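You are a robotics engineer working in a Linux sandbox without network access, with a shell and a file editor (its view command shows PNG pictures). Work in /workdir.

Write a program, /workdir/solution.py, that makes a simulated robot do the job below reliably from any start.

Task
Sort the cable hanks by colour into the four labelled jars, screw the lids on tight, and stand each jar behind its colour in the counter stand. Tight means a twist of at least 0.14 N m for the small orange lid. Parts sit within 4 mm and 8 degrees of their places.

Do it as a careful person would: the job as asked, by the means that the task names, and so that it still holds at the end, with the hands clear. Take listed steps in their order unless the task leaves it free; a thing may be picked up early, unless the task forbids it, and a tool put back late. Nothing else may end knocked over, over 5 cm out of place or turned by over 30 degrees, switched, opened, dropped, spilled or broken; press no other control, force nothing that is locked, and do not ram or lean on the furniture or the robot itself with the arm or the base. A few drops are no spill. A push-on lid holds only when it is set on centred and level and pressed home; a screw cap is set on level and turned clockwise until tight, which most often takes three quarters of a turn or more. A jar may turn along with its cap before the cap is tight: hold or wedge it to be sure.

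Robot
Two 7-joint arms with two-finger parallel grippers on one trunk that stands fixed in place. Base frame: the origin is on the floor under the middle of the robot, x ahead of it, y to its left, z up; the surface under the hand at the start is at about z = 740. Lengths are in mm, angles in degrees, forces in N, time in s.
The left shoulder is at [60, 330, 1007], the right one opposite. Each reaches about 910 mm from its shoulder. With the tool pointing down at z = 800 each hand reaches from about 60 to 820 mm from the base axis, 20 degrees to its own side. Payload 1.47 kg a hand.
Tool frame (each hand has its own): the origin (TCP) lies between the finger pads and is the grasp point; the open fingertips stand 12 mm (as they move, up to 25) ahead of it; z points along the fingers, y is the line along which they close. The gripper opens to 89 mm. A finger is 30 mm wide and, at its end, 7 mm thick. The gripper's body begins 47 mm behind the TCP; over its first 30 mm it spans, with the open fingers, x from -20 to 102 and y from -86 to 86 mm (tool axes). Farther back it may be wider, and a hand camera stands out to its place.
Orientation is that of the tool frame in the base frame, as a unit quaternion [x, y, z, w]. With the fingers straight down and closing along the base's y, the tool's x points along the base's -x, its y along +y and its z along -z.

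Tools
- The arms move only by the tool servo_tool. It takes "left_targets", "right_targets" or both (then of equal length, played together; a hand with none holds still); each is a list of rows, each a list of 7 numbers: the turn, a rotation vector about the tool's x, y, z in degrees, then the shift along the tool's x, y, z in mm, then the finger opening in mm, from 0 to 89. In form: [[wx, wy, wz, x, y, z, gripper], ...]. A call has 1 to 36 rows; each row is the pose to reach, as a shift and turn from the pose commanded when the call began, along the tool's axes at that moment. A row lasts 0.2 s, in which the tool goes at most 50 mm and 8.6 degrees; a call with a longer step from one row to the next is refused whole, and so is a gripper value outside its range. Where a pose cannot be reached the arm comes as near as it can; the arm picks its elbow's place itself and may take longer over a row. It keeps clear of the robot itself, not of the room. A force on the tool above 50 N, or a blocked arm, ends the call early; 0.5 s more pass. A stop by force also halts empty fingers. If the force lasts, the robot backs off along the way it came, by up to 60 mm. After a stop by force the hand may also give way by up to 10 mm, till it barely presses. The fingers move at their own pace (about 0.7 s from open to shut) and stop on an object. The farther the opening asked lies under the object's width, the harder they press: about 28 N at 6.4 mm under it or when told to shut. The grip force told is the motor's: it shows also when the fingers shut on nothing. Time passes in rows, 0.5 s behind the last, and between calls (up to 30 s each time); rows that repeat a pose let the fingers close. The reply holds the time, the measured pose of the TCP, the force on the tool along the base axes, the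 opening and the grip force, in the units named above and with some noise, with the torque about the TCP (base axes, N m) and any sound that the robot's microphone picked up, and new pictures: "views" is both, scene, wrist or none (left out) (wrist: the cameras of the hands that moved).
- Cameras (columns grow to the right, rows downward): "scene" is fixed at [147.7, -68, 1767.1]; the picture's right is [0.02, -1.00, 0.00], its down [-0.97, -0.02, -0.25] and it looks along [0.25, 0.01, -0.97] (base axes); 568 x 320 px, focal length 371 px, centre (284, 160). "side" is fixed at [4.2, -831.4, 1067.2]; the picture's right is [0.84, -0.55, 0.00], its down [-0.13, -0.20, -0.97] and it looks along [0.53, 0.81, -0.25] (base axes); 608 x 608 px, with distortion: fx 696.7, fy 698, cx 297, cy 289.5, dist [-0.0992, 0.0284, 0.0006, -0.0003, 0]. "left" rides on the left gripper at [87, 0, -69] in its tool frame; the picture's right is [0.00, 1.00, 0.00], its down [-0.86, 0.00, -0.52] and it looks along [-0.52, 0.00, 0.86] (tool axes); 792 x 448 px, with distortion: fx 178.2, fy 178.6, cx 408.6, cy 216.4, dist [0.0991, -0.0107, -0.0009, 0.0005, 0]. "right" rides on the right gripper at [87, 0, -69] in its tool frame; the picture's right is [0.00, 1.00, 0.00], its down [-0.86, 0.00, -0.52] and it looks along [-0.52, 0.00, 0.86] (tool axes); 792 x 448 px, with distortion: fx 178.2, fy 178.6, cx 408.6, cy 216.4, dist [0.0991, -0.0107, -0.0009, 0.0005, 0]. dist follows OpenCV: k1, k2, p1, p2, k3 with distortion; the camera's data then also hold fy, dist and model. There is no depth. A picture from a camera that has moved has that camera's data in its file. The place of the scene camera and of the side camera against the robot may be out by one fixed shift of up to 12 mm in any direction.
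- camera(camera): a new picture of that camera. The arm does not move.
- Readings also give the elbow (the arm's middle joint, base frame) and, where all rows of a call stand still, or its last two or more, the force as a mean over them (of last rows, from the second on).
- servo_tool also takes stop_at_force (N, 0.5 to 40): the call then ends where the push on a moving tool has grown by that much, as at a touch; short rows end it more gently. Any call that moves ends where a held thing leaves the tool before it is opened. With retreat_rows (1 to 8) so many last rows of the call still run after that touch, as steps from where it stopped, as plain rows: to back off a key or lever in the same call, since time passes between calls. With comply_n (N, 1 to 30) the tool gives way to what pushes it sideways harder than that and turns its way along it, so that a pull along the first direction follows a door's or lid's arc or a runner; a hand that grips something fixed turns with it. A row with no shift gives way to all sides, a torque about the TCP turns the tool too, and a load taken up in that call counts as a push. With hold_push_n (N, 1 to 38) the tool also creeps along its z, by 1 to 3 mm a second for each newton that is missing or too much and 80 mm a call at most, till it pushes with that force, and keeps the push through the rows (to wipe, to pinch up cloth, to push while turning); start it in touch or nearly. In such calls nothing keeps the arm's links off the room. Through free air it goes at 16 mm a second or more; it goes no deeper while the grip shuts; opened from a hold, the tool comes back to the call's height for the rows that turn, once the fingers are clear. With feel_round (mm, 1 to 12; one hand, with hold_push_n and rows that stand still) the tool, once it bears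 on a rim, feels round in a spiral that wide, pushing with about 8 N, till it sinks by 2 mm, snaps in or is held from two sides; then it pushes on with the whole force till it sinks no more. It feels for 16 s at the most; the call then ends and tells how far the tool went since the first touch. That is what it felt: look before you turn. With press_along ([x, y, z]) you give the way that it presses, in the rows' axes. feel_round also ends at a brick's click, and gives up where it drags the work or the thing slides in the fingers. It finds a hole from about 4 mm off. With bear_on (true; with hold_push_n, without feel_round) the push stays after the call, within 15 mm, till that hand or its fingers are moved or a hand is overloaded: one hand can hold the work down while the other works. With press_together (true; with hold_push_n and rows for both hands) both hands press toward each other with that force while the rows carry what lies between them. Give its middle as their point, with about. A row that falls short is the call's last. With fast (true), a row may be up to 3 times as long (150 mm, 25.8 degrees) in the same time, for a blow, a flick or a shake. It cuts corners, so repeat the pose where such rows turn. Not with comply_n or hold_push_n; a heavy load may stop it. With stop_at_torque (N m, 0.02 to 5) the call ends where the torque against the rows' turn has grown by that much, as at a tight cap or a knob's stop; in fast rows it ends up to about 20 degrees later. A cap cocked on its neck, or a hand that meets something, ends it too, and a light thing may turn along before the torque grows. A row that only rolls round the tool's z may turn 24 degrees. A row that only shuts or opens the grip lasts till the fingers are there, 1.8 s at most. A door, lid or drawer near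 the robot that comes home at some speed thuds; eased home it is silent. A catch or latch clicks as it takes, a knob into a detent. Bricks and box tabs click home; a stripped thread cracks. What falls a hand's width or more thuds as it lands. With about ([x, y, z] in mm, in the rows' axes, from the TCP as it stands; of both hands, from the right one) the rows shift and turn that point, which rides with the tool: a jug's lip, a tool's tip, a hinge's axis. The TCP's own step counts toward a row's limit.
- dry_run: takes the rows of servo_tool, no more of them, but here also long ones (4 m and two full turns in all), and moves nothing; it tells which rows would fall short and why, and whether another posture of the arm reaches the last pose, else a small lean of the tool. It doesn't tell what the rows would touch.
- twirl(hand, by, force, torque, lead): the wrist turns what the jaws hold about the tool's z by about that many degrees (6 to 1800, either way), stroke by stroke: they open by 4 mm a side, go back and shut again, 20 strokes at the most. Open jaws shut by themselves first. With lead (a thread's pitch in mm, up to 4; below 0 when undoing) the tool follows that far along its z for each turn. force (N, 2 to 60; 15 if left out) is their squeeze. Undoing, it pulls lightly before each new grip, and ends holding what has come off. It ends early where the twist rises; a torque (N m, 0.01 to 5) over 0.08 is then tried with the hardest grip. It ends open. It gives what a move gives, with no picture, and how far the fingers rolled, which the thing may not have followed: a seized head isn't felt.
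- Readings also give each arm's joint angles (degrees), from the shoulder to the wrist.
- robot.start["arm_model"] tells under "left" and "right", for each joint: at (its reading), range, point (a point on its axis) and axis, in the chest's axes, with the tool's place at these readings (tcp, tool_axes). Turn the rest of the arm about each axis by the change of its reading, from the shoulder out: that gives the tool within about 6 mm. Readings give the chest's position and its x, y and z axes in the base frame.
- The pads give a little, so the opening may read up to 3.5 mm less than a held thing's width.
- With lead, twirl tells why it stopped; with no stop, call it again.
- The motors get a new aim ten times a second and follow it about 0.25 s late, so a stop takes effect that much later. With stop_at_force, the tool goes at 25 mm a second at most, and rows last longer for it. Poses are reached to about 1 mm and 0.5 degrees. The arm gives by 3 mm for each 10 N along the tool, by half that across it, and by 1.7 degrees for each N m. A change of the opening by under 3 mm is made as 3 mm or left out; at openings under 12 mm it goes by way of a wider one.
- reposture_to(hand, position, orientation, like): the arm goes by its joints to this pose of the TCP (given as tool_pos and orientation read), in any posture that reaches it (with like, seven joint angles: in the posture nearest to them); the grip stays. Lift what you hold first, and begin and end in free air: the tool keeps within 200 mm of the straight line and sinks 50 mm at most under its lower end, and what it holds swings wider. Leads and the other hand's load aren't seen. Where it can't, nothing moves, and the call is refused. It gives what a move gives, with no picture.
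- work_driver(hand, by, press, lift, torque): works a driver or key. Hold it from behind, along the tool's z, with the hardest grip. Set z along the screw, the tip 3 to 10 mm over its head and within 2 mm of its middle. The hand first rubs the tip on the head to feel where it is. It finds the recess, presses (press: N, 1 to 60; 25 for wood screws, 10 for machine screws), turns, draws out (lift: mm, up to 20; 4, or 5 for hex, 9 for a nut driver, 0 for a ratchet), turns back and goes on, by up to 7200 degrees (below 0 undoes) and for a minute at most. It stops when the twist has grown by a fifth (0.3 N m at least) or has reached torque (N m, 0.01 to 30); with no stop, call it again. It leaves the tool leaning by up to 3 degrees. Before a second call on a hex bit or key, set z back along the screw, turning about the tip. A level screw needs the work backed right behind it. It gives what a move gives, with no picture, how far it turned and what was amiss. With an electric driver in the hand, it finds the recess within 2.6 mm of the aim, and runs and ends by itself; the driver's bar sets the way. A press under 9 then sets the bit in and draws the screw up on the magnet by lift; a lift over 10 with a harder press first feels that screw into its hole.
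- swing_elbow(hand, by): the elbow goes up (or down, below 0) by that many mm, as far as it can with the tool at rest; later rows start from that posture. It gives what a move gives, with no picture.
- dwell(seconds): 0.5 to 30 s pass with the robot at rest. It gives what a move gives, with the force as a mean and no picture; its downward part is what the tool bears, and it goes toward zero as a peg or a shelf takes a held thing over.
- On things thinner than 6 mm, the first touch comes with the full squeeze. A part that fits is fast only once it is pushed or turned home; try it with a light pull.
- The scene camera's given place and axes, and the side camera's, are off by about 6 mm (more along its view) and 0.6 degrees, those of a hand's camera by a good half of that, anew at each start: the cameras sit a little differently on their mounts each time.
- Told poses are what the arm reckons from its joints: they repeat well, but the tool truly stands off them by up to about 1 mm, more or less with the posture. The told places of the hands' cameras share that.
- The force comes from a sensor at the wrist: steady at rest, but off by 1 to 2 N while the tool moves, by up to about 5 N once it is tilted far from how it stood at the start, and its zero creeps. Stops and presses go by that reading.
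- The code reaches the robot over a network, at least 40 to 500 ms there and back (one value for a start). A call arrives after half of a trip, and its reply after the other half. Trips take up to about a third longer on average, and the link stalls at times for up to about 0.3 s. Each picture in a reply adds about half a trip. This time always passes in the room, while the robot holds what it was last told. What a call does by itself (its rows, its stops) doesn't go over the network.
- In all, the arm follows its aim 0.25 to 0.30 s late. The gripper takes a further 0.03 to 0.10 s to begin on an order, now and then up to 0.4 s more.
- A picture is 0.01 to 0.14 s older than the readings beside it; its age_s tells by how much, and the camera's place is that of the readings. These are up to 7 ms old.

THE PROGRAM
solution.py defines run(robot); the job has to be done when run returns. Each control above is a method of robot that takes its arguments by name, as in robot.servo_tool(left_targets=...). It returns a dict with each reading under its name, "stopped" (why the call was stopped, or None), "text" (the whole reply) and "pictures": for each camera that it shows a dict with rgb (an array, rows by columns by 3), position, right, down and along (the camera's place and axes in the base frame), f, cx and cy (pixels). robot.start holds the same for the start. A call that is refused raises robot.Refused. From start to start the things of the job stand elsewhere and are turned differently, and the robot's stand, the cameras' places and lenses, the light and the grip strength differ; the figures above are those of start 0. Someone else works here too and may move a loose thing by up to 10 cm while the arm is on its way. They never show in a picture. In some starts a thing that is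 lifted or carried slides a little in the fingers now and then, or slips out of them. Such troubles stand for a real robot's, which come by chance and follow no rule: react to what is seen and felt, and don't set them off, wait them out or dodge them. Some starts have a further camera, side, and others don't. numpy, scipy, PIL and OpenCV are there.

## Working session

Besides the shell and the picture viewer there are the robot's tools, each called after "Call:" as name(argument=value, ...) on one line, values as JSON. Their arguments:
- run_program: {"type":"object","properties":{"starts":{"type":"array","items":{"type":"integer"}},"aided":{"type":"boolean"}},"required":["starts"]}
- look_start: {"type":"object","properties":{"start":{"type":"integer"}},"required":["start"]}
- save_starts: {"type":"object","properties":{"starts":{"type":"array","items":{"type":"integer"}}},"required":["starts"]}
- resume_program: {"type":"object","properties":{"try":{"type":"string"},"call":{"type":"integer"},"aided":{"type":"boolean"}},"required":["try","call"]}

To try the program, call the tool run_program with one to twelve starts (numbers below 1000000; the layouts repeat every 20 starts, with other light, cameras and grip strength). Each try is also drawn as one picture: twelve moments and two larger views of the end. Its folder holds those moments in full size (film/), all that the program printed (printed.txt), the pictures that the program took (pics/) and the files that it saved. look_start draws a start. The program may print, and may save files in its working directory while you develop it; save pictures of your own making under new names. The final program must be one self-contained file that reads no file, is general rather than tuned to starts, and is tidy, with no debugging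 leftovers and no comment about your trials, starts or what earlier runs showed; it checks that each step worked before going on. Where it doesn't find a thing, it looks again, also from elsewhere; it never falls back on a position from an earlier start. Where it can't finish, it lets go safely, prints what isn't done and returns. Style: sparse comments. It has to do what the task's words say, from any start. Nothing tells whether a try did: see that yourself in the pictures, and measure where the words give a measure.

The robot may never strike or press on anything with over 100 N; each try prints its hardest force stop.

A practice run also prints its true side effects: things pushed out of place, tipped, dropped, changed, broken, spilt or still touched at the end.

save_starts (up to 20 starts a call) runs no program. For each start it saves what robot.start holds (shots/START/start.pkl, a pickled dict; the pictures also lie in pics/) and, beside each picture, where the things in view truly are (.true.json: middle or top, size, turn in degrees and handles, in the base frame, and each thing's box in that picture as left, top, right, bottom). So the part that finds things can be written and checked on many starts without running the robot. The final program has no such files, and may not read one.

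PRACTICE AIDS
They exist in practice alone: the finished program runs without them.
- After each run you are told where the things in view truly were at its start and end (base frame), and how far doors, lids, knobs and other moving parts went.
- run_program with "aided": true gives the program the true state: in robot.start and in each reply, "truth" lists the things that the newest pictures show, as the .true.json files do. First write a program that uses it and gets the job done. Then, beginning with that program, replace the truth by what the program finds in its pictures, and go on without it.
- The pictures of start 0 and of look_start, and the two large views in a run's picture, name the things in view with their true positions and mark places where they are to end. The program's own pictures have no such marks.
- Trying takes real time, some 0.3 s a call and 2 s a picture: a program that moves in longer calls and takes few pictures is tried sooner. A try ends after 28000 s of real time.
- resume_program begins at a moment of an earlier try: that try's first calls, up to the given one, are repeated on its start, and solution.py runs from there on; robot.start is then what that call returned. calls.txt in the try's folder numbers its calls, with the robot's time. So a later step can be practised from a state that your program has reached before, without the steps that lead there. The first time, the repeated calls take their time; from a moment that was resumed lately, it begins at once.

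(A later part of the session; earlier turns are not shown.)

View /workdir/runs/011_start212/film.png

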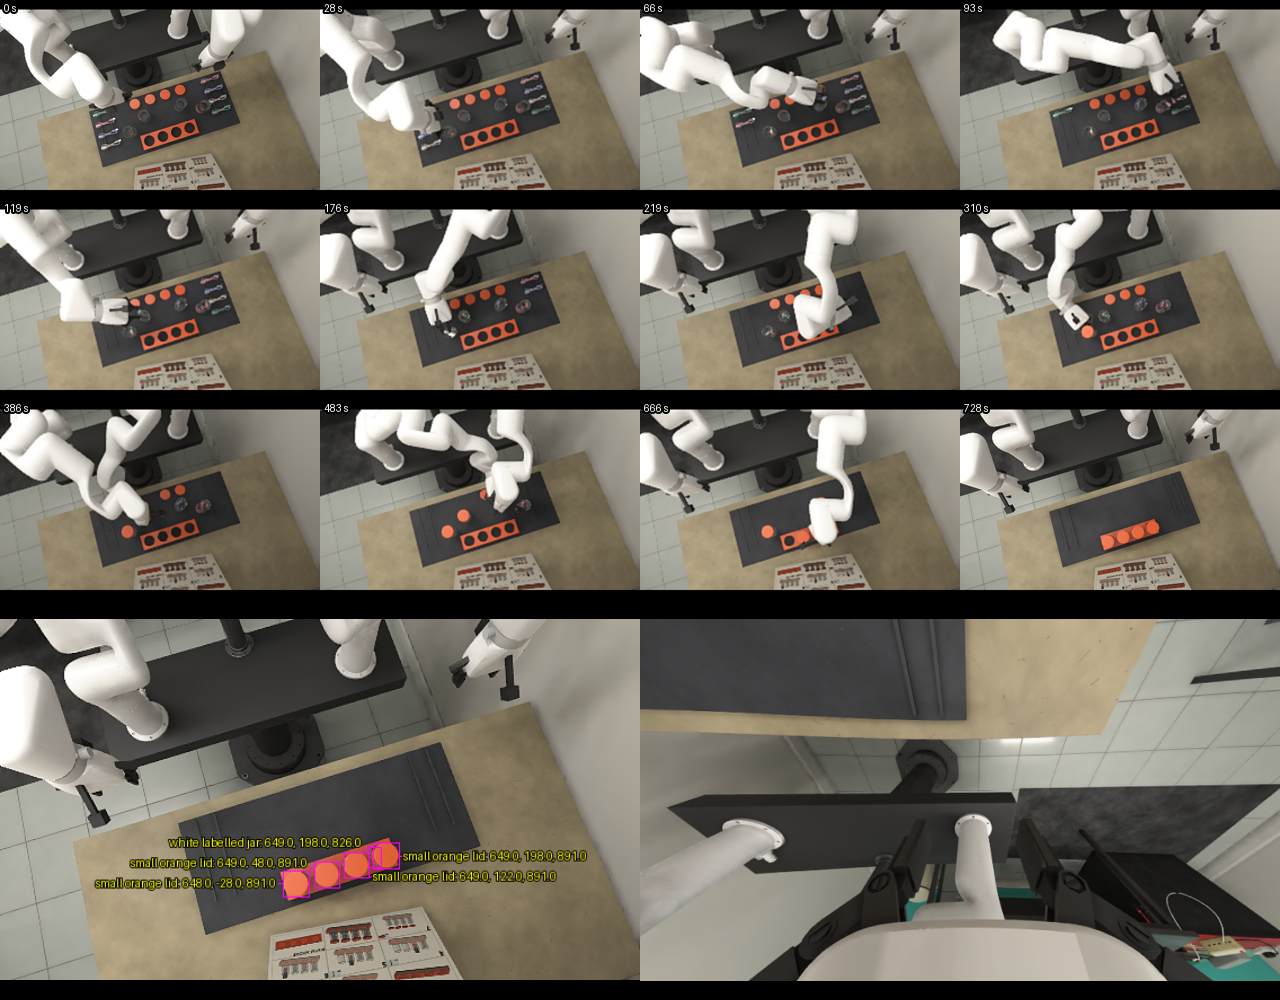

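```bash
cd /workdir && ls && wc -l src/*.py && cat src/p1.py
```

```text
base.py
common.py
emu.py
exp1.py
exp2.py
exp3.py
exp4.py
exp5.py
exp6.py
exp7.py
fake.py
kin.py
lg.sh
o1.txt
o2.txt
pics
runs
shots
solution.py
src
start0
t1.py
t2.py
t3.py
t4.py
v
   45 src/aid.py
   35 src/dbg.py
  303 src/p1.py
  355 src/p3.py
  738 total
"""Sort cable hanks into their jars, screw the lids on and stand the jars in the counter stand.

A pose is (x, y, z, heading, tilt): the hand's camera side faces the heading, and the fingers
are swung from straight down toward the heading by the tilt.
"""
from dataclasses import dataclass

import cv2
import numpy as np
from scipy.optimize import least_squares
from scipy.spatial.transform import Rotation

COLOURS = ('white', 'pink', 'green', 'blue')
HANKS_PER_JAR = 2
MAT = 748.0
JAR_RADIUS, JAR_RIM = 27.5, MAT + 140
LID_RADIUS, LID_HEIGHT = 29.5, 16.0
CAPPED_TOP = JAR_RIM + 3
HANK_LENGTH = 113.0
STAND_HALF, STAND_TOP = np.array([39.0, 155.0]), MAT + 34
HOLE_RADIUS, HOLE_PITCH = 29.0, 76.0
BENCH_HALF_WIDTH = 700.0
TRAVEL = JAR_RIM + 100
HOME_JOINTS = (0, -42, 0, 138, 0, 83, 0)


class Trouble(Exception):
    """A step did not go as intended."""


def unit(heading):
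    angle = np.radians(heading)
    return np.stack([np.cos(angle), np.sin(angle)], -1)


def bearing(vector):
    return np.degrees(np.arctan2(vector[..., 1], vector[..., 0]))


def wrap(angle, around=0.0):
    return (angle - around + 180) % 360 - 180 + around


def length(vector):
    return np.linalg.norm(vector, axis=-1)


def grid(*axes):
    return np.stack(np.meshgrid(*axes, indexing='ij'), -1).reshape(-1, len(axes)).astype(float)


def make_pose(xy, z, heading, tilt=0.0):
    xy = np.asarray(xy, float)
    return np.stack(np.broadcast_arrays(xy[..., 0], xy[..., 1], z, heading, tilt), -1)


def at_height(pose, z):
    return make_pose(pose[..., :2], z, pose[..., 3], pose[..., 4])


def tool_axes(pose):
    (ch, sh), (ct, st) = np.moveaxis(unit(pose[..., 3]), -1, 0), np.moveaxis(unit(pose[..., 4]), -1, 0)
    columns = [(ch * ct, sh * ct, st), (sh, -ch, 0 * ch), (ch * st, sh * st, -ct)]
    return np.stack([np.stack(column, -1) for column in columns], -1)


def hand_outline(opening):
    """Points on the outside of the gripper and its camera, in the tool frame."""
    tip, knee_y, knee_z = (np.interp(opening, (25, 59, 89), values)
                           for values in ((25, 20, 12), (63, 76, 86), (-45, -55, -70)))
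    pad = opening / 2
    finger = [(pad + 7, tip), (pad + 10, tip - 20), (pad + 13, tip - 40),
              ((pad + 13 + knee_y) / 2, (tip - 40 + knee_z) / 2), (knee_y, knee_z)]
    half = [(x, y, z) for x in (-15, 0, 15) for y, z in finger]
    half += [(x, y, z) for x in (-20, 33) for y, z in ((15, -47), (52, -60), (52, -110), (25, -150))]
    half += [(-55, 17, -82), (-55, 17, -120), (60, 12, -95), (77, 15, -77), (100, 15, -65), (110, 15, -85)]
    return np.vstack([half, np.multiply(half, (1, -1, 1))])


@dataclass
class Hank:
    colour: str
    centre: np.ndarray
    heading: float


class World:
    """What is known of the bench."""

    def __init__(self):
        self.stand = None
        self.holes, self.jars = {}, {}
        self.lids, self.hanks = [], []
        self.filled = dict.fromkeys(COLOURS, 0)
        self.capped, self.placed = set(), set()

    def posts(self, but=None):
        """Loose things as upright cylinders (x, y, radius, top), leaving out the thing at `but`."""
        things = [(xy, [(*xy, LID_RADIUS, CAPPED_TOP if colour in self.capped else JAR_RIM)])
                  for colour, xy in self.jars.items()]
        things += [(xy, [(*xy, LID_RADIUS, MAT + LID_HEIGHT)]) for xy in self.lids]
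        things += [(h.centre[:2], [(*h.centre[:2] + s * unit(h.heading), 14, h.centre[2] + 7)
                                   for s in (-44, -22, 0, 22, 44)]) for h in self.hanks]
        kept = [post for xy, posts in things if but is None or length(xy - but[:2]) > 10 for post in posts]
        return np.array(kept).reshape(-1, 4)

    def clearance(self, points, posts):
        """Distance from points to the posts, the stand, the board behind it and the bench's sides."""
        offset, z = points[..., :2] - self.stand, points[..., 2]
        beside = np.abs(offset) - STAND_HALF
        stand = length(np.maximum(np.concatenate([beside, z[..., None] - STAND_TOP], -1), 0))
        board = np.maximum(75 + 0.3 * (z - MAT) - offset[..., 0], np.abs(offset[..., 1]) - 300)
        gap = np.minimum.reduce([stand, board, BENCH_HALF_WIDTH - np.abs(offset[..., 1])])
        for x, y, radius, top in posts:
            out = np.hypot(points[..., 0] - x, points[..., 1] - y) - radius
            gap = np.minimum(gap, np.hypot(np.maximum(out, 0), np.maximum(z - top, 0)))
        return gap


class Rig:
    """The robot, with its latest readings."""

    def __init__(self, robot):
        self.robot, self.state, self.world = robot, robot.start, World()
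        self.arms = [Arm(self, 'left'), Arm(self, 'right')]
        self.arms[0].other, self.arms[1].other = self.arms[::-1]

    def call(self, name, **arguments):
        try:
            self.state = getattr(self.robot, name)(**arguments)
        except self.robot.Refused as refusal:
            raise Trouble(f'{name} refused: {refusal}')
        return self.state['stopped']


class Arm:
    LINK_RADII, HAND_RADII = np.array([70, 70, 65, 60, 52, 42]), np.array([60, 90, 30])

    def __init__(self, rig, name):
        self.rig, self.name, self.other = rig, name, None
        self.side = 1 if name == 'left' else -1
        self.opening = 89.0
        model, chest = rig.state['arm_model'][name], np.array(rig.state['chest position'])
        self.zero, self.limits = np.array(model['at']), np.array(model['range'])
        self.limits[[1, 2, 3, 5]] = (-85, 110), (-125, 125), (25, 178), (-70, 150)
        self.points, self.tcp = np.array(model['point']) + chest, np.array(model['tcp']) + chest
        self.axes = np.array(model['axis']) / length(np.array(model['axis']))[:, None]
        self.frame = np.array(model['tool_axes']).T
        self.shoulder = self.points[0, :2]

    def read(self, key):
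        return np.array(self.rig.state[f'{self.name}_{key}'], float)

    @property
    def rotation(self):
        return Rotation.from_quat(self.read('orientation')).as_matrix()

    @property
    def pose(self):
        position, axes = self.read('tool_pos'), self.rotation
        heading = wrap(bearing(axes[:, 1]) + 90, self.radial(position))
        return np.array([*position, heading, np.degrees(np.arctan2(axes[:2, 2] @ unit(heading), -axes[2, 2]))])

    def radial(self, place):
        return bearing(place[..., :2] - self.shoulder)

    def chain(self, joints):
        """Tool position and axes, and each joint's point and axis, for rows of joint angles."""
        turn, shift = np.tile(np.eye(3), (len(joints), 1, 1)), np.zeros((len(joints), 3))
        points, axes = [], []
        for point, axis, angle in zip(self.points, self.axes, (joints - self.zero).T):
            points.append(turn @ point + shift)
            axes.append(turn @ axis)
            turn = turn @ Rotation.from_rotvec(np.outer(angle, axis), degrees=True).as_matrix()
            shift = points[-1] - turn @ point
        return turn @ self.tcp + shift, turn @ self.frame, np.stack(points, 1), np.stack(axes, 1)

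    def follow(self, joints, poses, rounds=3):
        """The joint angles that the servo reaches next, its miss, and points along the links."""
        wanted = tool_axes(poses)
        for _ in range(rounds):
            tcp, frame, points, axes = self.chain(joints)
            spin = Rotation.from_matrix(wanted @ frame.transpose(0, 2, 1)).as_rotvec()
            error = np.hstack([poses[:, :3] - tcp, 200 * spin])
            jacobian = np.concatenate([np.cross(axes, tcp[:, None] - points), 200 * axes], 2)
            normal = jacobian.transpose(0, 2, 1) @ jacobian + 25 * np.eye(6)
            step = (jacobian @ np.linalg.solve(normal, error[..., None]))[..., 0]
            joints = joints + np.degrees(step / np.maximum(1, np.abs(step).max(1, keepdims=True) / 0.4))
        return joints, length(error), self.links(points)

    @staticmethod
    def links(points):
        upper, elbow, wrist, flange = (points[:, i] for i in (2, 3, 5, 6))
        return np.stack([upper, elbow, (2 * elbow + wrist) / 3, (elbow + 2 * wrist) / 3, wrist, flange], 1)

    def spheres(self, with_hand=True):
        tcp, frame, points, _ = self.chain(self.read('joint angles')[None])
        hand = tcp + np.array([(0, 0, -10), (0, 0, -75), (90, 0, -80)]) @ frame[0].T
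        return np.vstack([self.links(points)[0], hand[:3 * with_hand]])

    def rate(self, paths, opening, but=None, others=None):
        """Scores paths by their room to obstacles and joint limits (-inf: unfit); gives the links at their ends."""
        world, outline, count = self.rig.world, hand_outline(opening), len(paths)
        posts = world.posts(but)
        bases = [(*arm.shoulder, 65, arm.points[0, 2] + 60) for arm in (self, self.other)]
        others = self.other.spheres() if others is None else others
        others = np.broadcast_to(others, (count, *others.shape[-2:]))
        sizes = np.r_[self.LINK_RADII, self.HAND_RADII][:others.shape[1]]
        radii = np.r_[self.LINK_RADII, np.zeros(len(outline))]
        joints, links = np.tile(self.read('joint angles'), (count, 1)), np.zeros((count, 6, 3))
        paths = np.concatenate([np.tile(self.pose, (count, 1, 1)), paths], 1)
        room, slack, effort, live = np.full(count, 25.0), np.full(count, 35.0), np.zeros(count), np.arange(count)
        for leg in range(1, paths.shape[1]):
            first, change = paths[:, leg - 1], paths[:, leg] - paths[:, leg - 1]
            span = np.maximum(length(change[:, :3]) / 50, length(change[:, 3:]) / 12)
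            effort += span
            for part in np.linspace(0, 1, int(span.max()) + 2)[1:]:
                if not len(live):
                    break
                poses = first[live] + part * change[live]
                joints[live], miss, links[live] = self.follow(joints[live], poses)
                hand = poses[:, None, :3] + outline @ tool_axes(poses).transpose(0, 2, 1)
                body = np.concatenate([links[live], hand], 1)
                gap = world.clearance(body, posts)
                gap = np.minimum(gap, (length(body[:, :, None] - others[live, None]) - sizes).min(2))
                gap[:, 3:] = np.minimum(gap[:, 3:], world.clearance(body[:, 3:], bases))
                gap = np.minimum(gap - radii, 10 * (body[..., 2] - radii - MAT + 1))
                inside = np.minimum(joints[live] - self.limits[:, 0], self.limits[:, 1] - joints[live]).min(1)
                room[live] = np.minimum(room[live], gap.min(1))
                slack[live] = np.minimum(slack[live], np.where(miss < 3, inside, 0))
                live = live[(room[live] > 2) & (slack[live] > 5)]
        scores = np.full(count, -np.inf)
        scores[live] = np.log(room[live] / 25 * slack[live] / 35) - effort[live] / 60 - (joints[live, 2] / 90) ** 2
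        return scores, links

    def routes(self, goals, height=TRAVEL):
        """Paths that rise, swing round the shoulder and go down to each list of goals."""
        goals = np.array(goals, float)
        goals[..., 3] += (wrap(goals[:, 0, 3], self.radial(goals[:, 0])) - goals[:, 0, 3])[:, None]
        start = self.pose
        up = np.tile(at_height(start, max(start[2], height)), (len(goals), 1))
        over = at_height(goals[:, 0], np.maximum(goals[:, 0, 2], height))
        middle = (up + over) / 2
        reach = (length(up[:, :2] - self.shoulder) + length(over[:, :2] - self.shoulder)) / 2
        middle[:, :2] = self.shoulder + reach[:, None] * unit((self.radial(up) + self.radial(over)) / 2)
        return np.concatenate([np.stack([up, middle, over], 1), goals], 1)

    def plan(self, goals, opening, but=None, height=TRAVEL, cost=0.0, others=None):
        """The best of several lists of goals, as (score, index, path)."""
        paths = self.routes(goals, height)
        scores = self.rate(paths, opening, but, others)[0] - cost
        best = int(np.argmax(scores))
        return scores[best], best, paths[best]

    def servo(self, rows, **options):
        return self.rig.call('servo_tool', **{f'{self.name}_targets': np.asarray(rows, float).tolist()}, **options)

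    def go(self, *path, opening=None, step=45.0, **options):
        """Moves through poses. Returns why it stopped, if a stop was asked for."""
        if opening is not None:
            self.opening = opening
        poses = [self.pose]
        for goal in path:
            change = goal - poses[-1]
            rows = max(length(change[:3]) / step, length(change[3:]) / 7.5)
            if rows > 0.1 or goal is path[-1]:
                poses += list(np.linspace(poses[-1], goal, int(rows) + 2)[1:])
        for first in range(1, len(poses), 36):
            part, axes = np.array(poses[first:first + 36]), self.rotation
            turns = Rotation.from_matrix(axes.T @ tool_axes(part)).as_rotvec(degrees=True)
            shifts = (part[:, :3] - self.read('tool_pos')) @ axes
            stopped = self.servo(np.c_[turns, shifts, np.full(len(part), self.opening)], **options)
            if stopped and options:
                return stopped
            miss = self.pose - part[-1]
            if stopped or length(miss[:3]) > 8 or max(abs(wrap(miss[3])), abs(miss[4])) > 4:
                raise Trouble(stopped or f'the {self.name} arm fell short')
        return None

    def fingers(self, opening):
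        self.opening = opening
        self.servo([[0, 0, 0, 0, 0, 0, opening]])
        return float(self.read('gripper_width'))

    def rest_pose(self):
        return make_pose((330, self.rig.world.stand[1] + self.side * 410), TRAVEL + 50, 0.0)

    def unwind(self):
        """Goes to the rest pose by the joints, into the plain elbow-up posture."""
        goal = self.rest_pose()
        joints = self.follow(np.array([HOME_JOINTS], float), goal[None], 25)[0][0]
        stopped = self.rig.call('reposture_to', hand=self.name, position=goal[:3].tolist(), like=joints.tolist(),
                                orientation=Rotation.from_matrix(tool_axes(goal)).as_quat().tolist())
        if stopped:
            raise Trouble(stopped)

    def rest(self):
        goal = self.rest_pose()
        if length(self.pose - goal) > 10:
            score, _, path = self.plan([[goal]], 70, self.pose, TRAVEL + 20, others=self.other.spheres(False))
            self.go(*(path if np.isfinite(score) else path[:1]))
        if length(self.pose - goal) > 10 or np.abs(self.read('joint angles')[[2, 4]]).max() > 40:
            self.unwind()
```

```bash
cd /workdir && cat src/p3.py
```

```text
class Job:
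    GRASP_FROM_CENTRE, GRASP_ABOVE = 44.0, 16.0
    HOLD_HEIGHT, HOLD_TILT, HOLD_AHEAD = MAT + 67, 80.0, 6.0
    LID_GRIP = MAT + 23
    SCREW_HEIGHT, STROKE, THREAD_PITCH, TIGHT = JAR_RIM + 10, 90.0, 3.3, 0.25

    def __init__(self, robot):
        self.rig = Rig(robot)
        self.world, self.arms = self.rig.world, self.rig.arms
        self.eyes = Eyes(self.rig)
        self.taken = {}

    def run(self):
        world = self.world
        self.begin()
        return (self.persist(self.sort_hank, lambda: min(world.filled.values()) >= HANKS_PER_JAR)
                and self.persist(self.cap_jar, lambda: len(world.capped) == len(COLOURS))
                and self.persist(self.stand_jar, lambda: len(world.placed) == len(COLOURS)))

    def begin(self):
        self.eyes.orient()
        for arm in self.arms:
            arm.go(at_height(arm.pose, max(arm.pose[2], TRAVEL + 70)))
            arm.unwind()
        self.eyes.survey(self)

    def persist(self, step, finished, tries=10):
        while not finished():
            try:
                step()
            except Trouble as trouble:
                print(f'{trouble}; trying again')
                tries -= 1
                self.recover()
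                if not tries:
                    return False
        return True

    def recover(self):
        for arm in sorted(self.arms, key=lambda a: a.pose[4]):
            self.release(arm)
        for arm in self.arms:
            arm.rest()
        self.eyes.survey(self)

    def release(self, arm):
        """Sets down whatever the hand still holds, and lifts the hand clear."""
        origin = self.taken.pop(arm.name, None)
        if origin is not None and arm.read('gripper_width') > 8:
            score, _, path = arm.plan([[at_height(origin, origin[2] + 15)]], 60, but=origin, height=TRAVEL + 40)
            arm.go(*path)
            arm.go(origin, stop_at_force=4)
        arm.fingers(max(arm.opening, min(89, arm.read('gripper_width') + 16)))
        arm.go(at_height(arm.pose, max(arm.pose[2], TRAVEL)))

    def choose(self, goals, opening, arms=None, **options):
        """The arm, the index and the path that best reach one of several lists of goals."""
        place = np.asarray(goals)[0, :, :2]
        for arm in arms or sorted(self.arms, key=lambda a: length(place - a.shoulder).max()):
            arm.other.rest()
            score, index, path = arm.plan(goals, opening, **options)
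            if score < -2.5 and length(arm.pose - arm.rest_pose()) > 10:
                arm.rest()
                score, index, path = arm.plan(goals, opening, **options)
            if np.isfinite(score):
                return arm, index, path
        raise Trouble(f'no arm reaches {place[0].round()}')

    def grasp(self, arm, pose, widths, what):
        arm.go(pose, step=20)
        width = arm.fingers(0)
        if not widths[0] < width < widths[1]:
            raise Trouble(f'the fingers did not close on the {what}')
        self.taken[arm.name] = pose

    def let_go(self, arm, opening):
        self.taken.pop(arm.name, None)
        arm.fingers(opening)

    def sort_hank(self):
        world = self.world
        if not world.hanks:
            raise Trouble('a hank is missing')
        busy = min(self.arms, key=lambda a: -length(a.pose - a.rest_pose()))
        hank = min(world.hanks, key=lambda h: (busy.side * (h.centre[1] - world.stand[1]) < 0, -h.centre[0]))
        arm, tilt = self.take_hank(hank)
        self.put_hank(arm, hank.colour, tilt + 90)
        world.filled[hank.colour] += 1

    def hank_grasp(self, hank, heading, tilt):
        heading = heading + wrap(2 * (hank.heading - heading)) / 2
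        return make_pose(hank.centre[:2] + self.GRASP_FROM_CENTRE * unit(heading),
                         hank.centre[2] + self.GRASP_ABOVE, heading, tilt)

    def take_hank(self, hank):
        turn, tilt = grid((0, 180), (-35, -25)).T
        goals = self.hank_grasp(hank, hank.heading + turn, tilt)[:, None]
        arm, _, path = self.choose(goals, 48, but=hank.centre, cost=(tilt + 35) / 20)
        pose = path[-1]
        arm.go(*path[:-1], at_height(pose, JAR_RIM + 45), opening=48)
        hank = self.eyes.hank_again(arm, hank)
        pose = self.hank_grasp(hank, *pose[3:])
        arm.go(at_height(pose, pose[2] + 40))
        hank = self.eyes.hank_again(arm, hank)
        self.grasp(arm, self.hank_grasp(hank, *pose[3:]), (10, 36), 'hank')
        self.world.hanks = [h for h in self.world.hanks if h is not hank]
        return arm, pose[4]

    def put_hank(self, arm, colour, tilt):
        hang = self.GRASP_FROM_CENTRE + HANK_LENGTH / 2
        hover, low = JAR_RIM + hang + 30, JAR_RIM + 32
        arm.go(at_height(arm.pose, TRAVEL))
        headings = np.arange(-180.0, 180, 15)
        for _ in range(4):
            jar = self.world.jars[colour]
            goals = make_pose(jar - self.GRASP_ABOVE * unit(headings), low, headings, tilt)[:, None]
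            _, _, path = self.choose(goals, 48, [arm], but=jar, height=hover)
            arm.go(*path[:-1])
            if length(self.eyes.jar_again(arm, colour) - jar) < 15:
                break
        else:
            raise Trouble(f'the {colour} jar keeps moving')
        heading = path[-1, 3]
        aim = self.world.jars[colour] - self.eyes.hank_tip(arm, colour)
        for aside in ((0, 0), (8, 0), (-8, 0), (0, 6), (0, -6)):
            pose = make_pose(aim + aside[0] * unit(heading) + aside[1] * unit(heading + 90), low, heading, tilt)
            arm.go(at_height(pose, hover - 20))
            if not arm.go(pose, stop_at_force=2.5, step=5) or arm.pose[2] < low + 8:
                break
            if arm.read('gripper_width') < 8:
                raise Trouble('the hank slipped out')
            arm.go(at_height(arm.pose, hover - 20))
        else:
            raise Trouble(f'the hank does not go into the {colour} jar')
        self.let_go(arm, 48)
        arm.go(at_height(arm.pose, TRAVEL))
        self.eyes.look(arm)

    def hold_goals(self, spot, heading):
        place = spot - self.HOLD_AHEAD * unit(heading)
        stages = ((TRAVEL, 15), (TRAVEL, self.HOLD_TILT), (self.HOLD_HEIGHT, self.HOLD_TILT))
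        return np.stack([make_pose(place, z, heading, tilt) for z, tilt in stages], -2)

    def best_hold(self, colour, holder, spots):
        """How this hand best holds the jar at one of the spots while the other one turns its lid."""
        jar, turner = self.world.jars[colour], holder.other
        index, swing = grid(range(len(spots)), np.r_[-100:-29:12, 30:101:12]).T
        spots = spots[index.astype(int)]
        heading = holder.radial(spots) + swing
        scores, links = holder.rate(holder.routes(self.hold_goals(spots, heading)), 80, jar)
        scores -= length(spots - jar) / 200 + 0.5 * (length(spots - jar) > 1)
        fit = np.flatnonzero(np.isfinite(scores))
        if len(fit):
            ends = heading[fit, None] + (self.STROKE / 2, -self.STROKE / 2)
            paths = turner.routes(make_pose(spots[fit, None], self.SCREW_HEIGHT, ends), TRAVEL + 20)
            scores[fit] += turner.rate(paths, 70, jar, links[fit])[0]
        best = np.argmax(scores)
        return scores[best], colour, holder, spots[best], heading[best]

    def free_spots(self, colour):
        spots = self.world.stand + grid(np.arange(-225, -79, 20), np.arange(-250, 251, 25))
        points = np.c_[spots, np.full(len(spots), MAT)]
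        room = self.world.clearance(points, self.world.posts(self.world.jars[colour]) + (0, 0, 20, 0))
        return spots[room > JAR_RADIUS + 14]

    def cap_jar(self):
        world = self.world
        for arm in self.arms:
            arm.rest()
        if not world.lids:
            raise Trouble('a lid is missing')
        holders = [arm.other for arm in self.arms if np.isfinite(self.best_lid(arm)[0])]
        pairs = [(colour, holder) for colour in COLOURS if colour not in world.capped for holder in holders]
        if not pairs:
            raise Trouble('no lid can be reached')
        options = [self.best_hold(colour, holder, world.jars[colour][None]) for colour, holder in pairs]
        if max(option[0] for option in options) < -2.2:
            options += [self.best_hold(colour, holder, self.free_spots(colour)) for colour, holder in pairs]
        score, colour, holder, spot, heading = max(options, key=lambda option: option[0])
        if not np.isfinite(score):
            raise Trouble('no jar can be held for its lid')
        if length(spot - world.jars[colour]) > 1:
            self.shift_jar(colour, spot)
        arm = holder.other
        self.take_lid(arm)
        arm.rest()
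        self.hold_jar(holder, colour, heading)
        self.set_lid(arm, colour, heading + self.STROKE / 2)
        self.screw(arm, colour)
        arm.fingers(76)
        arm.rest()
        holder.fingers(80)
        world.capped.add(colour)
        holder.go(*self.hold_goals(world.jars[colour], holder.pose[3])[1::-1])
        self.eyes.look(holder)

    def best_lid(self, arm):
        headings = np.arange(-180.0, 180, 20)
        plans = [(*arm.plan(make_pose(lid, self.LID_GRIP, headings)[:, None], 78, but=lid,
                            cost=length(lid - arm.shoulder) / 100), lid) for lid in self.world.lids]
        return max(plans, key=lambda plan: plan[0])

    def take_lid(self, arm):
        score, _, path, lid = self.best_lid(arm)
        if not np.isfinite(score):
            raise Trouble(f'the {arm.name} arm reaches no lid')
        heading = path[-1, 3]
        arm.go(*path[:-1], at_height(path[-1], JAR_RIM + 45), opening=78)
        lid = self.eyes.lid_again(arm, lid)
        arm.go(make_pose(lid, self.LID_GRIP + 35, heading))
        lid = self.eyes.lid_again(arm, lid)
        self.grasp(arm, make_pose(lid, self.LID_GRIP, heading), (54, 62), 'lid')
        self.world.lids = [other for other in self.world.lids if other is not lid]
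        arm.go(at_height(arm.pose, TRAVEL))

    def hold_jar(self, holder, colour, heading):
        jar = self.world.jars[colour]
        _, _, path = self.choose([self.hold_goals(jar, heading)], 80, [holder], but=jar)
        heading = path[-1, 3]
        holder.go(*path[:-1], at_height(path[-1], JAR_RIM + 60), opening=80)
        if length(self.eyes.jar_again(holder, colour) - jar) > 12:
            raise Trouble(f'the {colour} jar has moved')
        pose = self.hold_goals(self.world.jars[colour], heading)[-1]
        holder.go(at_height(pose, JAR_RIM + 40), pose, step=30)
        holder.go(self.hold_goals(self.eyes.jar_again(holder, colour), heading)[-1])
        if not 48 < holder.fingers(0) < 58:
            raise Trouble(f'the fingers did not close on the {colour} jar')
        self.world.jars[colour] = holder.pose[:2] + self.HOLD_AHEAD * unit(heading)

    def set_lid(self, arm, colour, heading):
        jar = self.world.jars[colour]
        on_rim = JAR_RIM + self.LID_GRIP - MAT
        path = arm.routes([[make_pose(jar, on_rim + 25, heading)]], TRAVEL + 20)[0]
        arm.go(*path)
        self.eyes.look(arm)
        self.eyes.look(arm.other)
        arm.go(make_pose(jar, on_rim + 4, path[-1, 3]), step=15)
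        arm.go(make_pose(jar, on_rim - 10, path[-1, 3]), stop_at_force=3, step=2)
        if arm.pose[2] > on_rim - 5:
            arm.servo([[0] * 7] * 2, hold_push_n=6, feel_round=5)
        self.eyes.look(arm.other)
        if arm.pose[2] > on_rim - 5:
            raise Trouble(f'the lid does not sink onto the {colour} jar')

    def screw(self, arm, colour):
        self.taken.pop(arm.name)
        start = at_height(arm.pose, self.SCREW_HEIGHT)
        turned = 0.0
        while turned < 800:
            arm.fingers(69)
            arm.go(start)
            arm.fingers(0)
            idle = arm.read('ft_torque')[2]
            stopped = self.twist(arm, self.STROKE, 6, hold_push_n=4, stop_at_torque=0.1)
            turned += start[3] - arm.pose[3]
            if stopped or abs(arm.read('ft_torque')[2] - idle) > 0.1:
                break
        for _ in range(8):
            if abs(arm.read('ft_torque')[2] - idle) > self.TIGHT:
                return
            self.twist(arm, 6, 2)
        raise Trouble(f'the lid of the {colour} jar does not tighten')

    def twist(self, arm, angle, rows, **options):
        angles = np.linspace(0, angle, rows + 1)[1:]
        return arm.servo([[0, 0, a, 0, 0, self.THREAD_PITCH * a / 360, 0] for a in angles], **options)

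    def lane(self, colour, target, lift):
        """Ground track and lift that take a jar to the target clear of the other things."""
        jar = self.world.jars[colour]
        vias = np.vstack([(jar + target) / 2, self.world.stand + grid(np.arange(-250, 1, 15), np.arange(-300, 301, 15))])
        part = np.linspace(0, 1, 25)[:, None, None]
        track = np.concatenate([jar + part * (vias - jar), target + part * (vias - target)])
        posts = self.world.posts(jar)
        for height in (lift, STAND_TOP - MAT + 8):
            if height >= lift:
                points = np.concatenate([track, np.full((*track.shape[:2], 1), MAT)], -1)
                tall = posts[posts[:, 3] > MAT + height - 3]
                room = (length(track[:, :, None] - tall[:, :2]) - tall[:, 2]).min(2) - LID_RADIUS
                if height < STAND_TOP - MAT:
                    room = np.minimum(room, self.world.clearance(points, []) - LID_RADIUS)
                need = np.minimum(14, room[[0, 25]].min() - 1)
                cost = np.where(room.min(0) > need, length(vias - jar) + length(vias - target), np.inf)
                if np.isfinite(cost.min()):
                    return vias[np.argmin(cost)], height
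        return vias[0], CAPPED_TOP - MAT + 12

    def fetch_jar(self, colour, target, lift, grip):
        """Takes a jar from above and carries it over the target. Returns the arm and the grip height."""
        jar = self.world.jars[colour]
        via, lift = self.lane(colour, target, lift)
        first, turn, tilt = grid(np.arange(-180, 180, 20), (-60, -30, 0, 30, 60), (0, 15, 30)).T
        stops = [(jar, 0, 0), (jar, lift, 0), (via, lift, 0.5), (target, lift, 1), (target, 0, 1)]
        goals = np.stack([make_pose(xy, grip + up, first + part * turn, tilt) for xy, up, part in stops], 1)
        arm, _, path = self.choose(goals, 72, but=jar, cost=tilt / 40)
        take, route = path[3], path[4:-1]
        arm.go(*path[:3], at_height(take, JAR_RIM + 50), opening=76)
        moved = self.eyes.jar_again(arm, colour) - jar
        if length(moved) > 12:
            raise Trouble(f'the {colour} jar has moved')
        take[:2] += moved
        route[0, :2] += moved
        arm.go(at_height(take, JAR_RIM + 35))
        self.grasp(arm, take, (48, 62), f'{colour} jar')
        arm.go(*route, step=25)
        return arm

    def shift_jar(self, colour, spot):
        grip = JAR_RIM - (3 if colour in self.world.capped else 18)
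        arm = self.fetch_jar(colour, spot, 5, grip)
        arm.go(at_height(arm.pose, grip - 2), stop_at_force=3, step=4)
        self.world.jars[colour] = arm.pose[:2]
        self.let_go(arm, 76)
        arm.go(at_height(arm.pose, JAR_RIM + 50), step=30)
        self.eyes.jar_again(arm, colour)
        arm.rest()

    def stand_jar(self):
        world = self.world
        waiting = [colour for colour in COLOURS if colour not in world.placed]
        colour = min(waiting, key=lambda c: length(world.jars[c] - world.holes[c]))
        grip = JAR_RIM - 3
        arm = self.fetch_jar(colour, world.holes[colour], STAND_TOP - MAT + 8, grip)
        self.eyes.look(arm)
        on_top = grip + STAND_TOP - MAT
        pose = make_pose(world.holes[colour], on_top + 4, *arm.pose[3:])
        for _ in range(10):
            arm.go(pose)
            arm.servo([[0] * 7] * 3)
            force, torque = arm.read('force'), arm.read('ft_torque')
            arm.go(at_height(pose, grip - 3), stop_at_force=3, step=4)
            if arm.pose[2] < grip + 10:
                break
            arm.servo([[0] * 7] * 3, hold_push_n=5)
            force, torque = arm.read('force') - force, 1000 * (arm.read('ft_torque') - torque)
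            below = STAND_TOP - arm.pose[2]
            contact = np.array([below * force[0] - torque[1], below * force[1] + torque[0]]) / max(force[2], 1)
            pose[:2] -= 1.2 * contact / length(contact)
            arm.go(at_height(arm.pose, pose[2]))
        else:
            raise Trouble(f'the {colour} jar does not go into the stand')
        world.jars[colour] = world.holes[colour]
        self.let_go(arm, 72)
        world.placed.add(colour)
        arm.go(at_height(arm.pose, TRAVEL), step=30)
        self.eyes.look(arm)


def run(robot):
    job = Job(robot)
    job.run()
    for arm in job.arms:
        arm.rest()
```

```bash
cd /workdir && cat src/dbg.py src/aid.py common.py fake.py t3.py lg.sh
```

```text
# ---- development hooks
import pickle as _pk, time as _tm, traceback as _tb
_LOG = open('log.txt', 'w')
def log(*a): print(*a, file=_LOG, flush=True)
def _f(v, n=0): return '[' + ' '.join(f'{x:.{n}f}' for x in np.ravel(v)) + ']'
def _things(r): return [t for t in r.get('truth', [])]
_call = Rig.call
_n = [0]; _prev = {}
def _dcall(self, name, **k):
    _n[0] += 1
    who = [f.name for f in _tb.extract_stack()[:-1] if f.name not in ('run', '<module>', '_run_code', '_run_module_as_main', 'run_path', '_run_module_code', 'persist', 'servo', 'call', '<lambda>')]
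    try: out = _call(self, name, **k)
    except Trouble as e: log('REFUSED', e); raise
    r = self.state
    arm = [a for a in self.arms if a.name + '_targets' in k or k.get('hand') == a.name][0]
    extra = [l[:170] for l in r['text'].split('\n') if not l.startswith(('time', 'left_', 'right_', 'chest', 'left joints', 'right joints', 'hardest', 'stops so far'))]
    log(f"{_n[0]} t{r['time']:.1f}", '/'.join(who[-3:]), arm.name[0], _f(arm.pose, 1), 'q', _f(arm.read('joint angles')), 'F', _f(arm.read('force'), 1), 'T', _f(arm.read('ft_torque'), 2), 'w', arm.read('gripper_width'), extra or '')
    T = _things(r)
    for t in T:
        old = _prev.get(t['name'], [])
        if old and min(np.linalg.norm(np.array(t['centre']) - o['centre']) + abs(t['tilt'] - o['tilt']) / 2 for o in old) > 1.9:
            rel = (np.array(t['centre']) - arm.read('tool_pos')) @ arm.rotation
            log('      >', t['name'], _f(t['centre']), 'yaw', t['yaw'], 'tilt', t['tilt'], 'rel', _f(rel))
    for nme in {t['name'] for t in T}:
        new = [t for t in T if t['name'] == nme]
        _prev[nme] = new + [o for o in _prev.get(nme, []) if min(np.linalg.norm(np.array(t['centre']) - o['centre']) for t in new) > 3][:max(0, (4 if 'lid' in nme else 2 if 'hank' in nme else 1) - len(new))]
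    return out
Rig.call = _dcall
def _snap(rig, cam, tag):
    r = rig.robot.camera(camera=cam); _n[0] += 1
    st = {k: v for k, v in rig.state.items() if k not in ('pictures', 'text', 'arm_model', 'truth')}
    pic = dict(r['pictures'][cam])
    _pk.dump(dict(pic=pic, truth=r.get('truth'), state=st, cam=cam, tag=tag), open(f'{_n[0]:03d}_{tag}_{cam}.pkl', 'wb'))
    return r

class Eyes:
    def __init__(s, rig):
        s.rig, s.w = rig, rig.world; s.rng = np.random.default_rng(int(rig.state['left_tool_pos'][0] * 10))
        s.bias = {c: s.rng.normal(0, .8, 2) for c in COLOURS}; s.all = []
    def merge(s, T):
        cap = lambda n: 4 if 'lid' in n else 2 if 'hank' in n else 1
        for n in {t['name'] for t in T}:
            new = [t for t in T if t['name'] == n]; old = [t for t in s.all if t['name'] == n]
            old.sort(key=lambda o: -min(np.linalg.norm(np.array(t['centre']) - o['centre']) for t in new))
            s.all = [t for t in s.all if t['name'] != n] + new + old[:cap(n) - len(new)]
        w = s.w
        w.jars = {t['name'].split()[0]: np.array(t['centre'][:2]) + s.bias[t['name'].split()[0]] for t in s.all if 'jar' in t['name']}
        w.lids = [np.array(t['centre'][:2]) for t in s.all if 'lid' in t['name'] and t['centre'][2] < 765]
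        w.hanks = [Hank(t['name'].split()[0], np.array(t['centre']), t['yaw']) for t in s.all if 'hank' in t['name'] and t['centre'][2] < 780]
    def orient(s):
        s.merge(s.rig.state['truth']); w = s.w
        w.stand = np.mean([h.centre[:2] for h in w.hanks], 0) + [136, 0] if len(w.hanks) == 8 else np.median(np.array([w.jars[c] - o for c, o in zip(COLOURS, ((-76, -195), (-76, 195), (-131, -100), (-131, 100)))]), 0)
        w.holes = {c: w.stand + [0, 114 - 76 * i] + s.bias[c] for i, c in enumerate(COLOURS)}
        _pk.dump(dict(s.rig.state), open('start.pkl', 'wb'))
    def survey(s, job):
        w = s.w
        for arm in s.rig.arms:
            arm.other.rest()
            for u, v, hd, tilt in ((-250, 90, -10, 30), (-130, 200, 90, -10)):
                c = grid((0, 40, 80), (-40, 0, 40), (-25, 0, 25), (0, -12))
                goals = make_pose(w.stand + np.c_[u + c[:, 0], arm.side * (v + c[:, 1])], 990, arm.side * (hd + c[:, 2]), tilt + c[:, 3])
                sc, i, path = arm.plan(goals[:, None], 89, cost=np.abs(c) @ [.01, .005, .01, .02])
                if np.isfinite(sc):
                    arm.go(*path, opening=89); s.look(arm, 'survey')
    def look(s, arm, tag=None):
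        s.merge(_snap(s.rig, arm.name, tag or _tb.extract_stack()[-2].name)['truth'])
    def hank_again(s, arm, h):
        s.look(arm, 'hank')
        k = min(s.w.hanks, key=lambda k: length(k.centre - h.centre), default=None)
        if k is None or length(k.centre - h.centre) > 12 or abs(wrap(2 * (k.heading - h.heading))) > 24: raise Trouble('the hank has moved')
        return k
    def lid_again(s, arm, l):
        s.look(arm, 'lid')
        k = min(s.w.lids, key=lambda k: length(k - l))
        if length(k - l) > 12: raise Trouble('the lid has moved')
        return k
    def jar_again(s, arm, c):
        s.look(arm, 'jar' + _tb.extract_stack()[-2].name); return s.w.jars[c]
    def hank_tip(s, arm, c): return 16 * unit(arm.pose[3])
import pickle, json, numpy as np, cv2
from PIL import Image
def load(s):
    return pickle.load(open(f'/workdir/shots/{s}/start.pkl','rb'))
def truth(s):
    out={}
    import glob
    for f in glob.glob(f'/workdir/shots/{s}/pics/*.true.json'):
        for t in json.load(open(f))['things']:
            out[(t['name'],tuple(t['centre']))]=t
    return list(out.values())
def save(a,name,k=1):
    if k!=1: a=cv2.resize(a,None,fx=k,fy=k,interpolation=cv2.INTER_CUBIC)
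    Image.fromarray(a).save('/workdir/v/'+name+'.png')
from scipy.spatial.transform import Rotation as Rot
def project(p,X):
    X=np.asarray(X,float)-p['position']
    z=X@p['along']; x=X@p['right']/z; y=X@p['down']/z
    if 'dist' in p:
        k1,k2,p1,p2,k3=p['dist']; r=x*x+y*y; f=1+r*(k1+r*(k2+r*k3))
        x,y=x*f+2*p1*x*y+p2*(r+2*x*x),y*f+p1*(r+2*y*y)+2*p2*x*y
    return np.stack([p['cx']+p['f']*x,p['cy']+p.get('fy',p['f'])*y],-1)
def rect(p,O,U,V,ur,vr,s=0.5):
    u=np.arange(ur[0],ur[1],s); v=np.arange(vr[0],vr[1],s)
    X=np.array(O)+u[None,:,None]*np.array(U)+v[:,None,None]*np.array(V)
    uv=project(p,X).astype(np.float32)
    return cv2.remap(p['rgb'],uv[...,0],uv[...,1],cv2.INTER_CUBIC)
def grid(im,ur,vr,s=0.5,step=20):
    im=im.copy(); o=im.copy()
    for u in range(int(np.ceil(ur[0]/step))*step,int(ur[1]),step):
        x=int((u-ur[0])/s); cv2.line(o,(x,0),(x,im.shape[0]),(255,255,0) if u else (255,0,0),1)
    for v in range(int(np.ceil(vr[0]/step))*step,int(vr[1]),step):
        y=int((v-vr[0])/s); cv2.line(o,(0,y),(im.shape[1],y),(255,255,0) if v else (255,0,0),1)
    im=cv2.addWeighted(im,.7,o,.3,0)
    for u in range(int(np.ceil(ur[0]/step))*step,int(ur[1]),step):
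        cv2.putText(im,str(u),(int((u-ur[0])/s)+1,10),0,.33,(0,255,255))
    for v in range(int(np.ceil(vr[0]/step))*step,int(vr[1]),step):
        cv2.putText(im,str(v),(0,int((v-vr[0])/s)-1),0,.33,(0,255,255))
    return im
"""kinematic stand-in for planning tests"""
import sys,time
from common import load,truth
exec(open('/workdir/src/p1.py').read())
class FR:
    class Refused(Exception): pass
    def __init__(s,n): s.start=load(n)
def setq(arm,q):
    t,R,P,A=arm.chain(np.array([q]))
    st=arm.rig.state; st[arm.name+'_joint angles']=q; st[arm.name+'_tool_pos']=t[0]; st[arm.name+'_orientation']=Rotation.from_matrix(R[0]).as_quat()
def fgo(arm,*path,opening=None,**k):
    q=arm.read('joint angles')[None]; p=arm.pose; n=0
    for g in path:
        c=g-p; m=int(max(length(c[:3])/45,length(c[3:])/7.5))+1
        for x in np.linspace(p,g,m+1)[1:]: q=arm.follow(q,x[None])[0]
        p=g; n+=m
    setq(arm,q[0]); arm.rig.t+=n*.2+.8
def funwind(arm):
    setq(arm,arm.follow(np.array([HOME_JOINTS],float),arm.rest_pose()[None],25)[0][0]); arm.rig.t+=4; arm.rig.unw+=1
Arm.go=fgo; Arm.unwind=funwind
def world(n):
    rig=Rig(FR(n)); rig.t=0; rig.unw=0; w=rig.world; T=truth(n)
    w.hanks=[Hank(t['name'].split()[0],np.array(t['centre']),t['yaw']) for t in T if 'hank' in t['name']]
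    w.lids=[np.array(t['centre'][:2]) for t in T if 'lid' in t['name']]
    w.jars={t['name'].split()[0]:np.array(t['centre'][:2]) for t in T if 'jar' in t['name']}
    w.stand=np.mean([h.centre[:2] for h in w.hanks],0)+[136,0]
    w.holes={c:w.stand+[0,114-76*i] for i,c in enumerate(COLOURS)}
    for a in rig.arms: a.unwind()
    return rig
from fake import *
import fake
class Eyes:
    def __init__(s,rig): s.rig=rig
    def look(s,a): pass
    def hank_again(s,a,h): return h
    def lid_again(s,a,l): return l
    def jar_again(s,a,c): return s.rig.world.jars[c]
    def hank_tip(s,a,c): return 16*unit(a.pose[3])
exec(open('src/p3.py').read())
def fing(arm,o):
    arm.opening=o; arm.rig.t+=1.3; return 55.
Arm.fingers=fing
def fservo(arm,rows,**k): arm.rig.t+=.8+.2*len(rows)
Arm.servo=fservo
def fgrasp(self,arm,pose,widths,what):
    arm.go(pose); arm.rig.t+=1.3
    if V and 'hank' not in what: print('    grasp',what,arm.name,pose.round().tolist(),arm.read('joint angles').round().tolist())
Job.grasp=fgrasp
def fscrew(self,arm,colour):
    arm.rig.t+=35
    h=arm.other
    print('   cap',colour,(self.world.jars[colour]-self.world.stand).round(),'holder',h.name,round(h.pose[3]),h.read('joint angles').round().tolist(),arm.read('joint angles').round().tolist())
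Job.screw=fscrew
ol=Job.lane
def fl(self,c,t,l):
    r=ol(self,c,t,l); print('   lane',c,(self.world.jars[c]-self.world.stand).round(),(t-self.world.stand).round(),(r[0]-self.world.stand).round(),r[1]); return r
Job.lane=fl
V=0
for n in map(int,sys.argv[1:]):
    rig=world(n); t0=time.time(); j=Job.__new__(Job); j.rig=rig; j.world=rig.world; j.arms=rig.arms; j.eyes=Eyes(rig); j.taken={}
    print('layout',n,rig.world.stand)
    try:
        for _ in range(8): j.sort_hank()
        a=rig.t
        for _ in range(4): j.cap_jar()
        b=rig.t
        for _ in range(4): j.stand_jar()
        print('  ok',round(a),round(b),round(rig.t),rig.unw,round(time.time()-t0,1))
    except Trouble as e: print('  TROUBLE',e)
#!/bin/bash
# usage: lg.sh run from to [width]
awk -v a=$2 -v b=$3 '/^[0-9]+ t/{n=$1} n>=a&&n<=b' runs/$1/log.txt | sed 's/ cable hank/ hank/; s/ labelled jar/ jar/; s/small orange //; s/cap_jar\///; s/sort_hank\///; s/stand_jar\///' | cut -c1-${4:-260}
```

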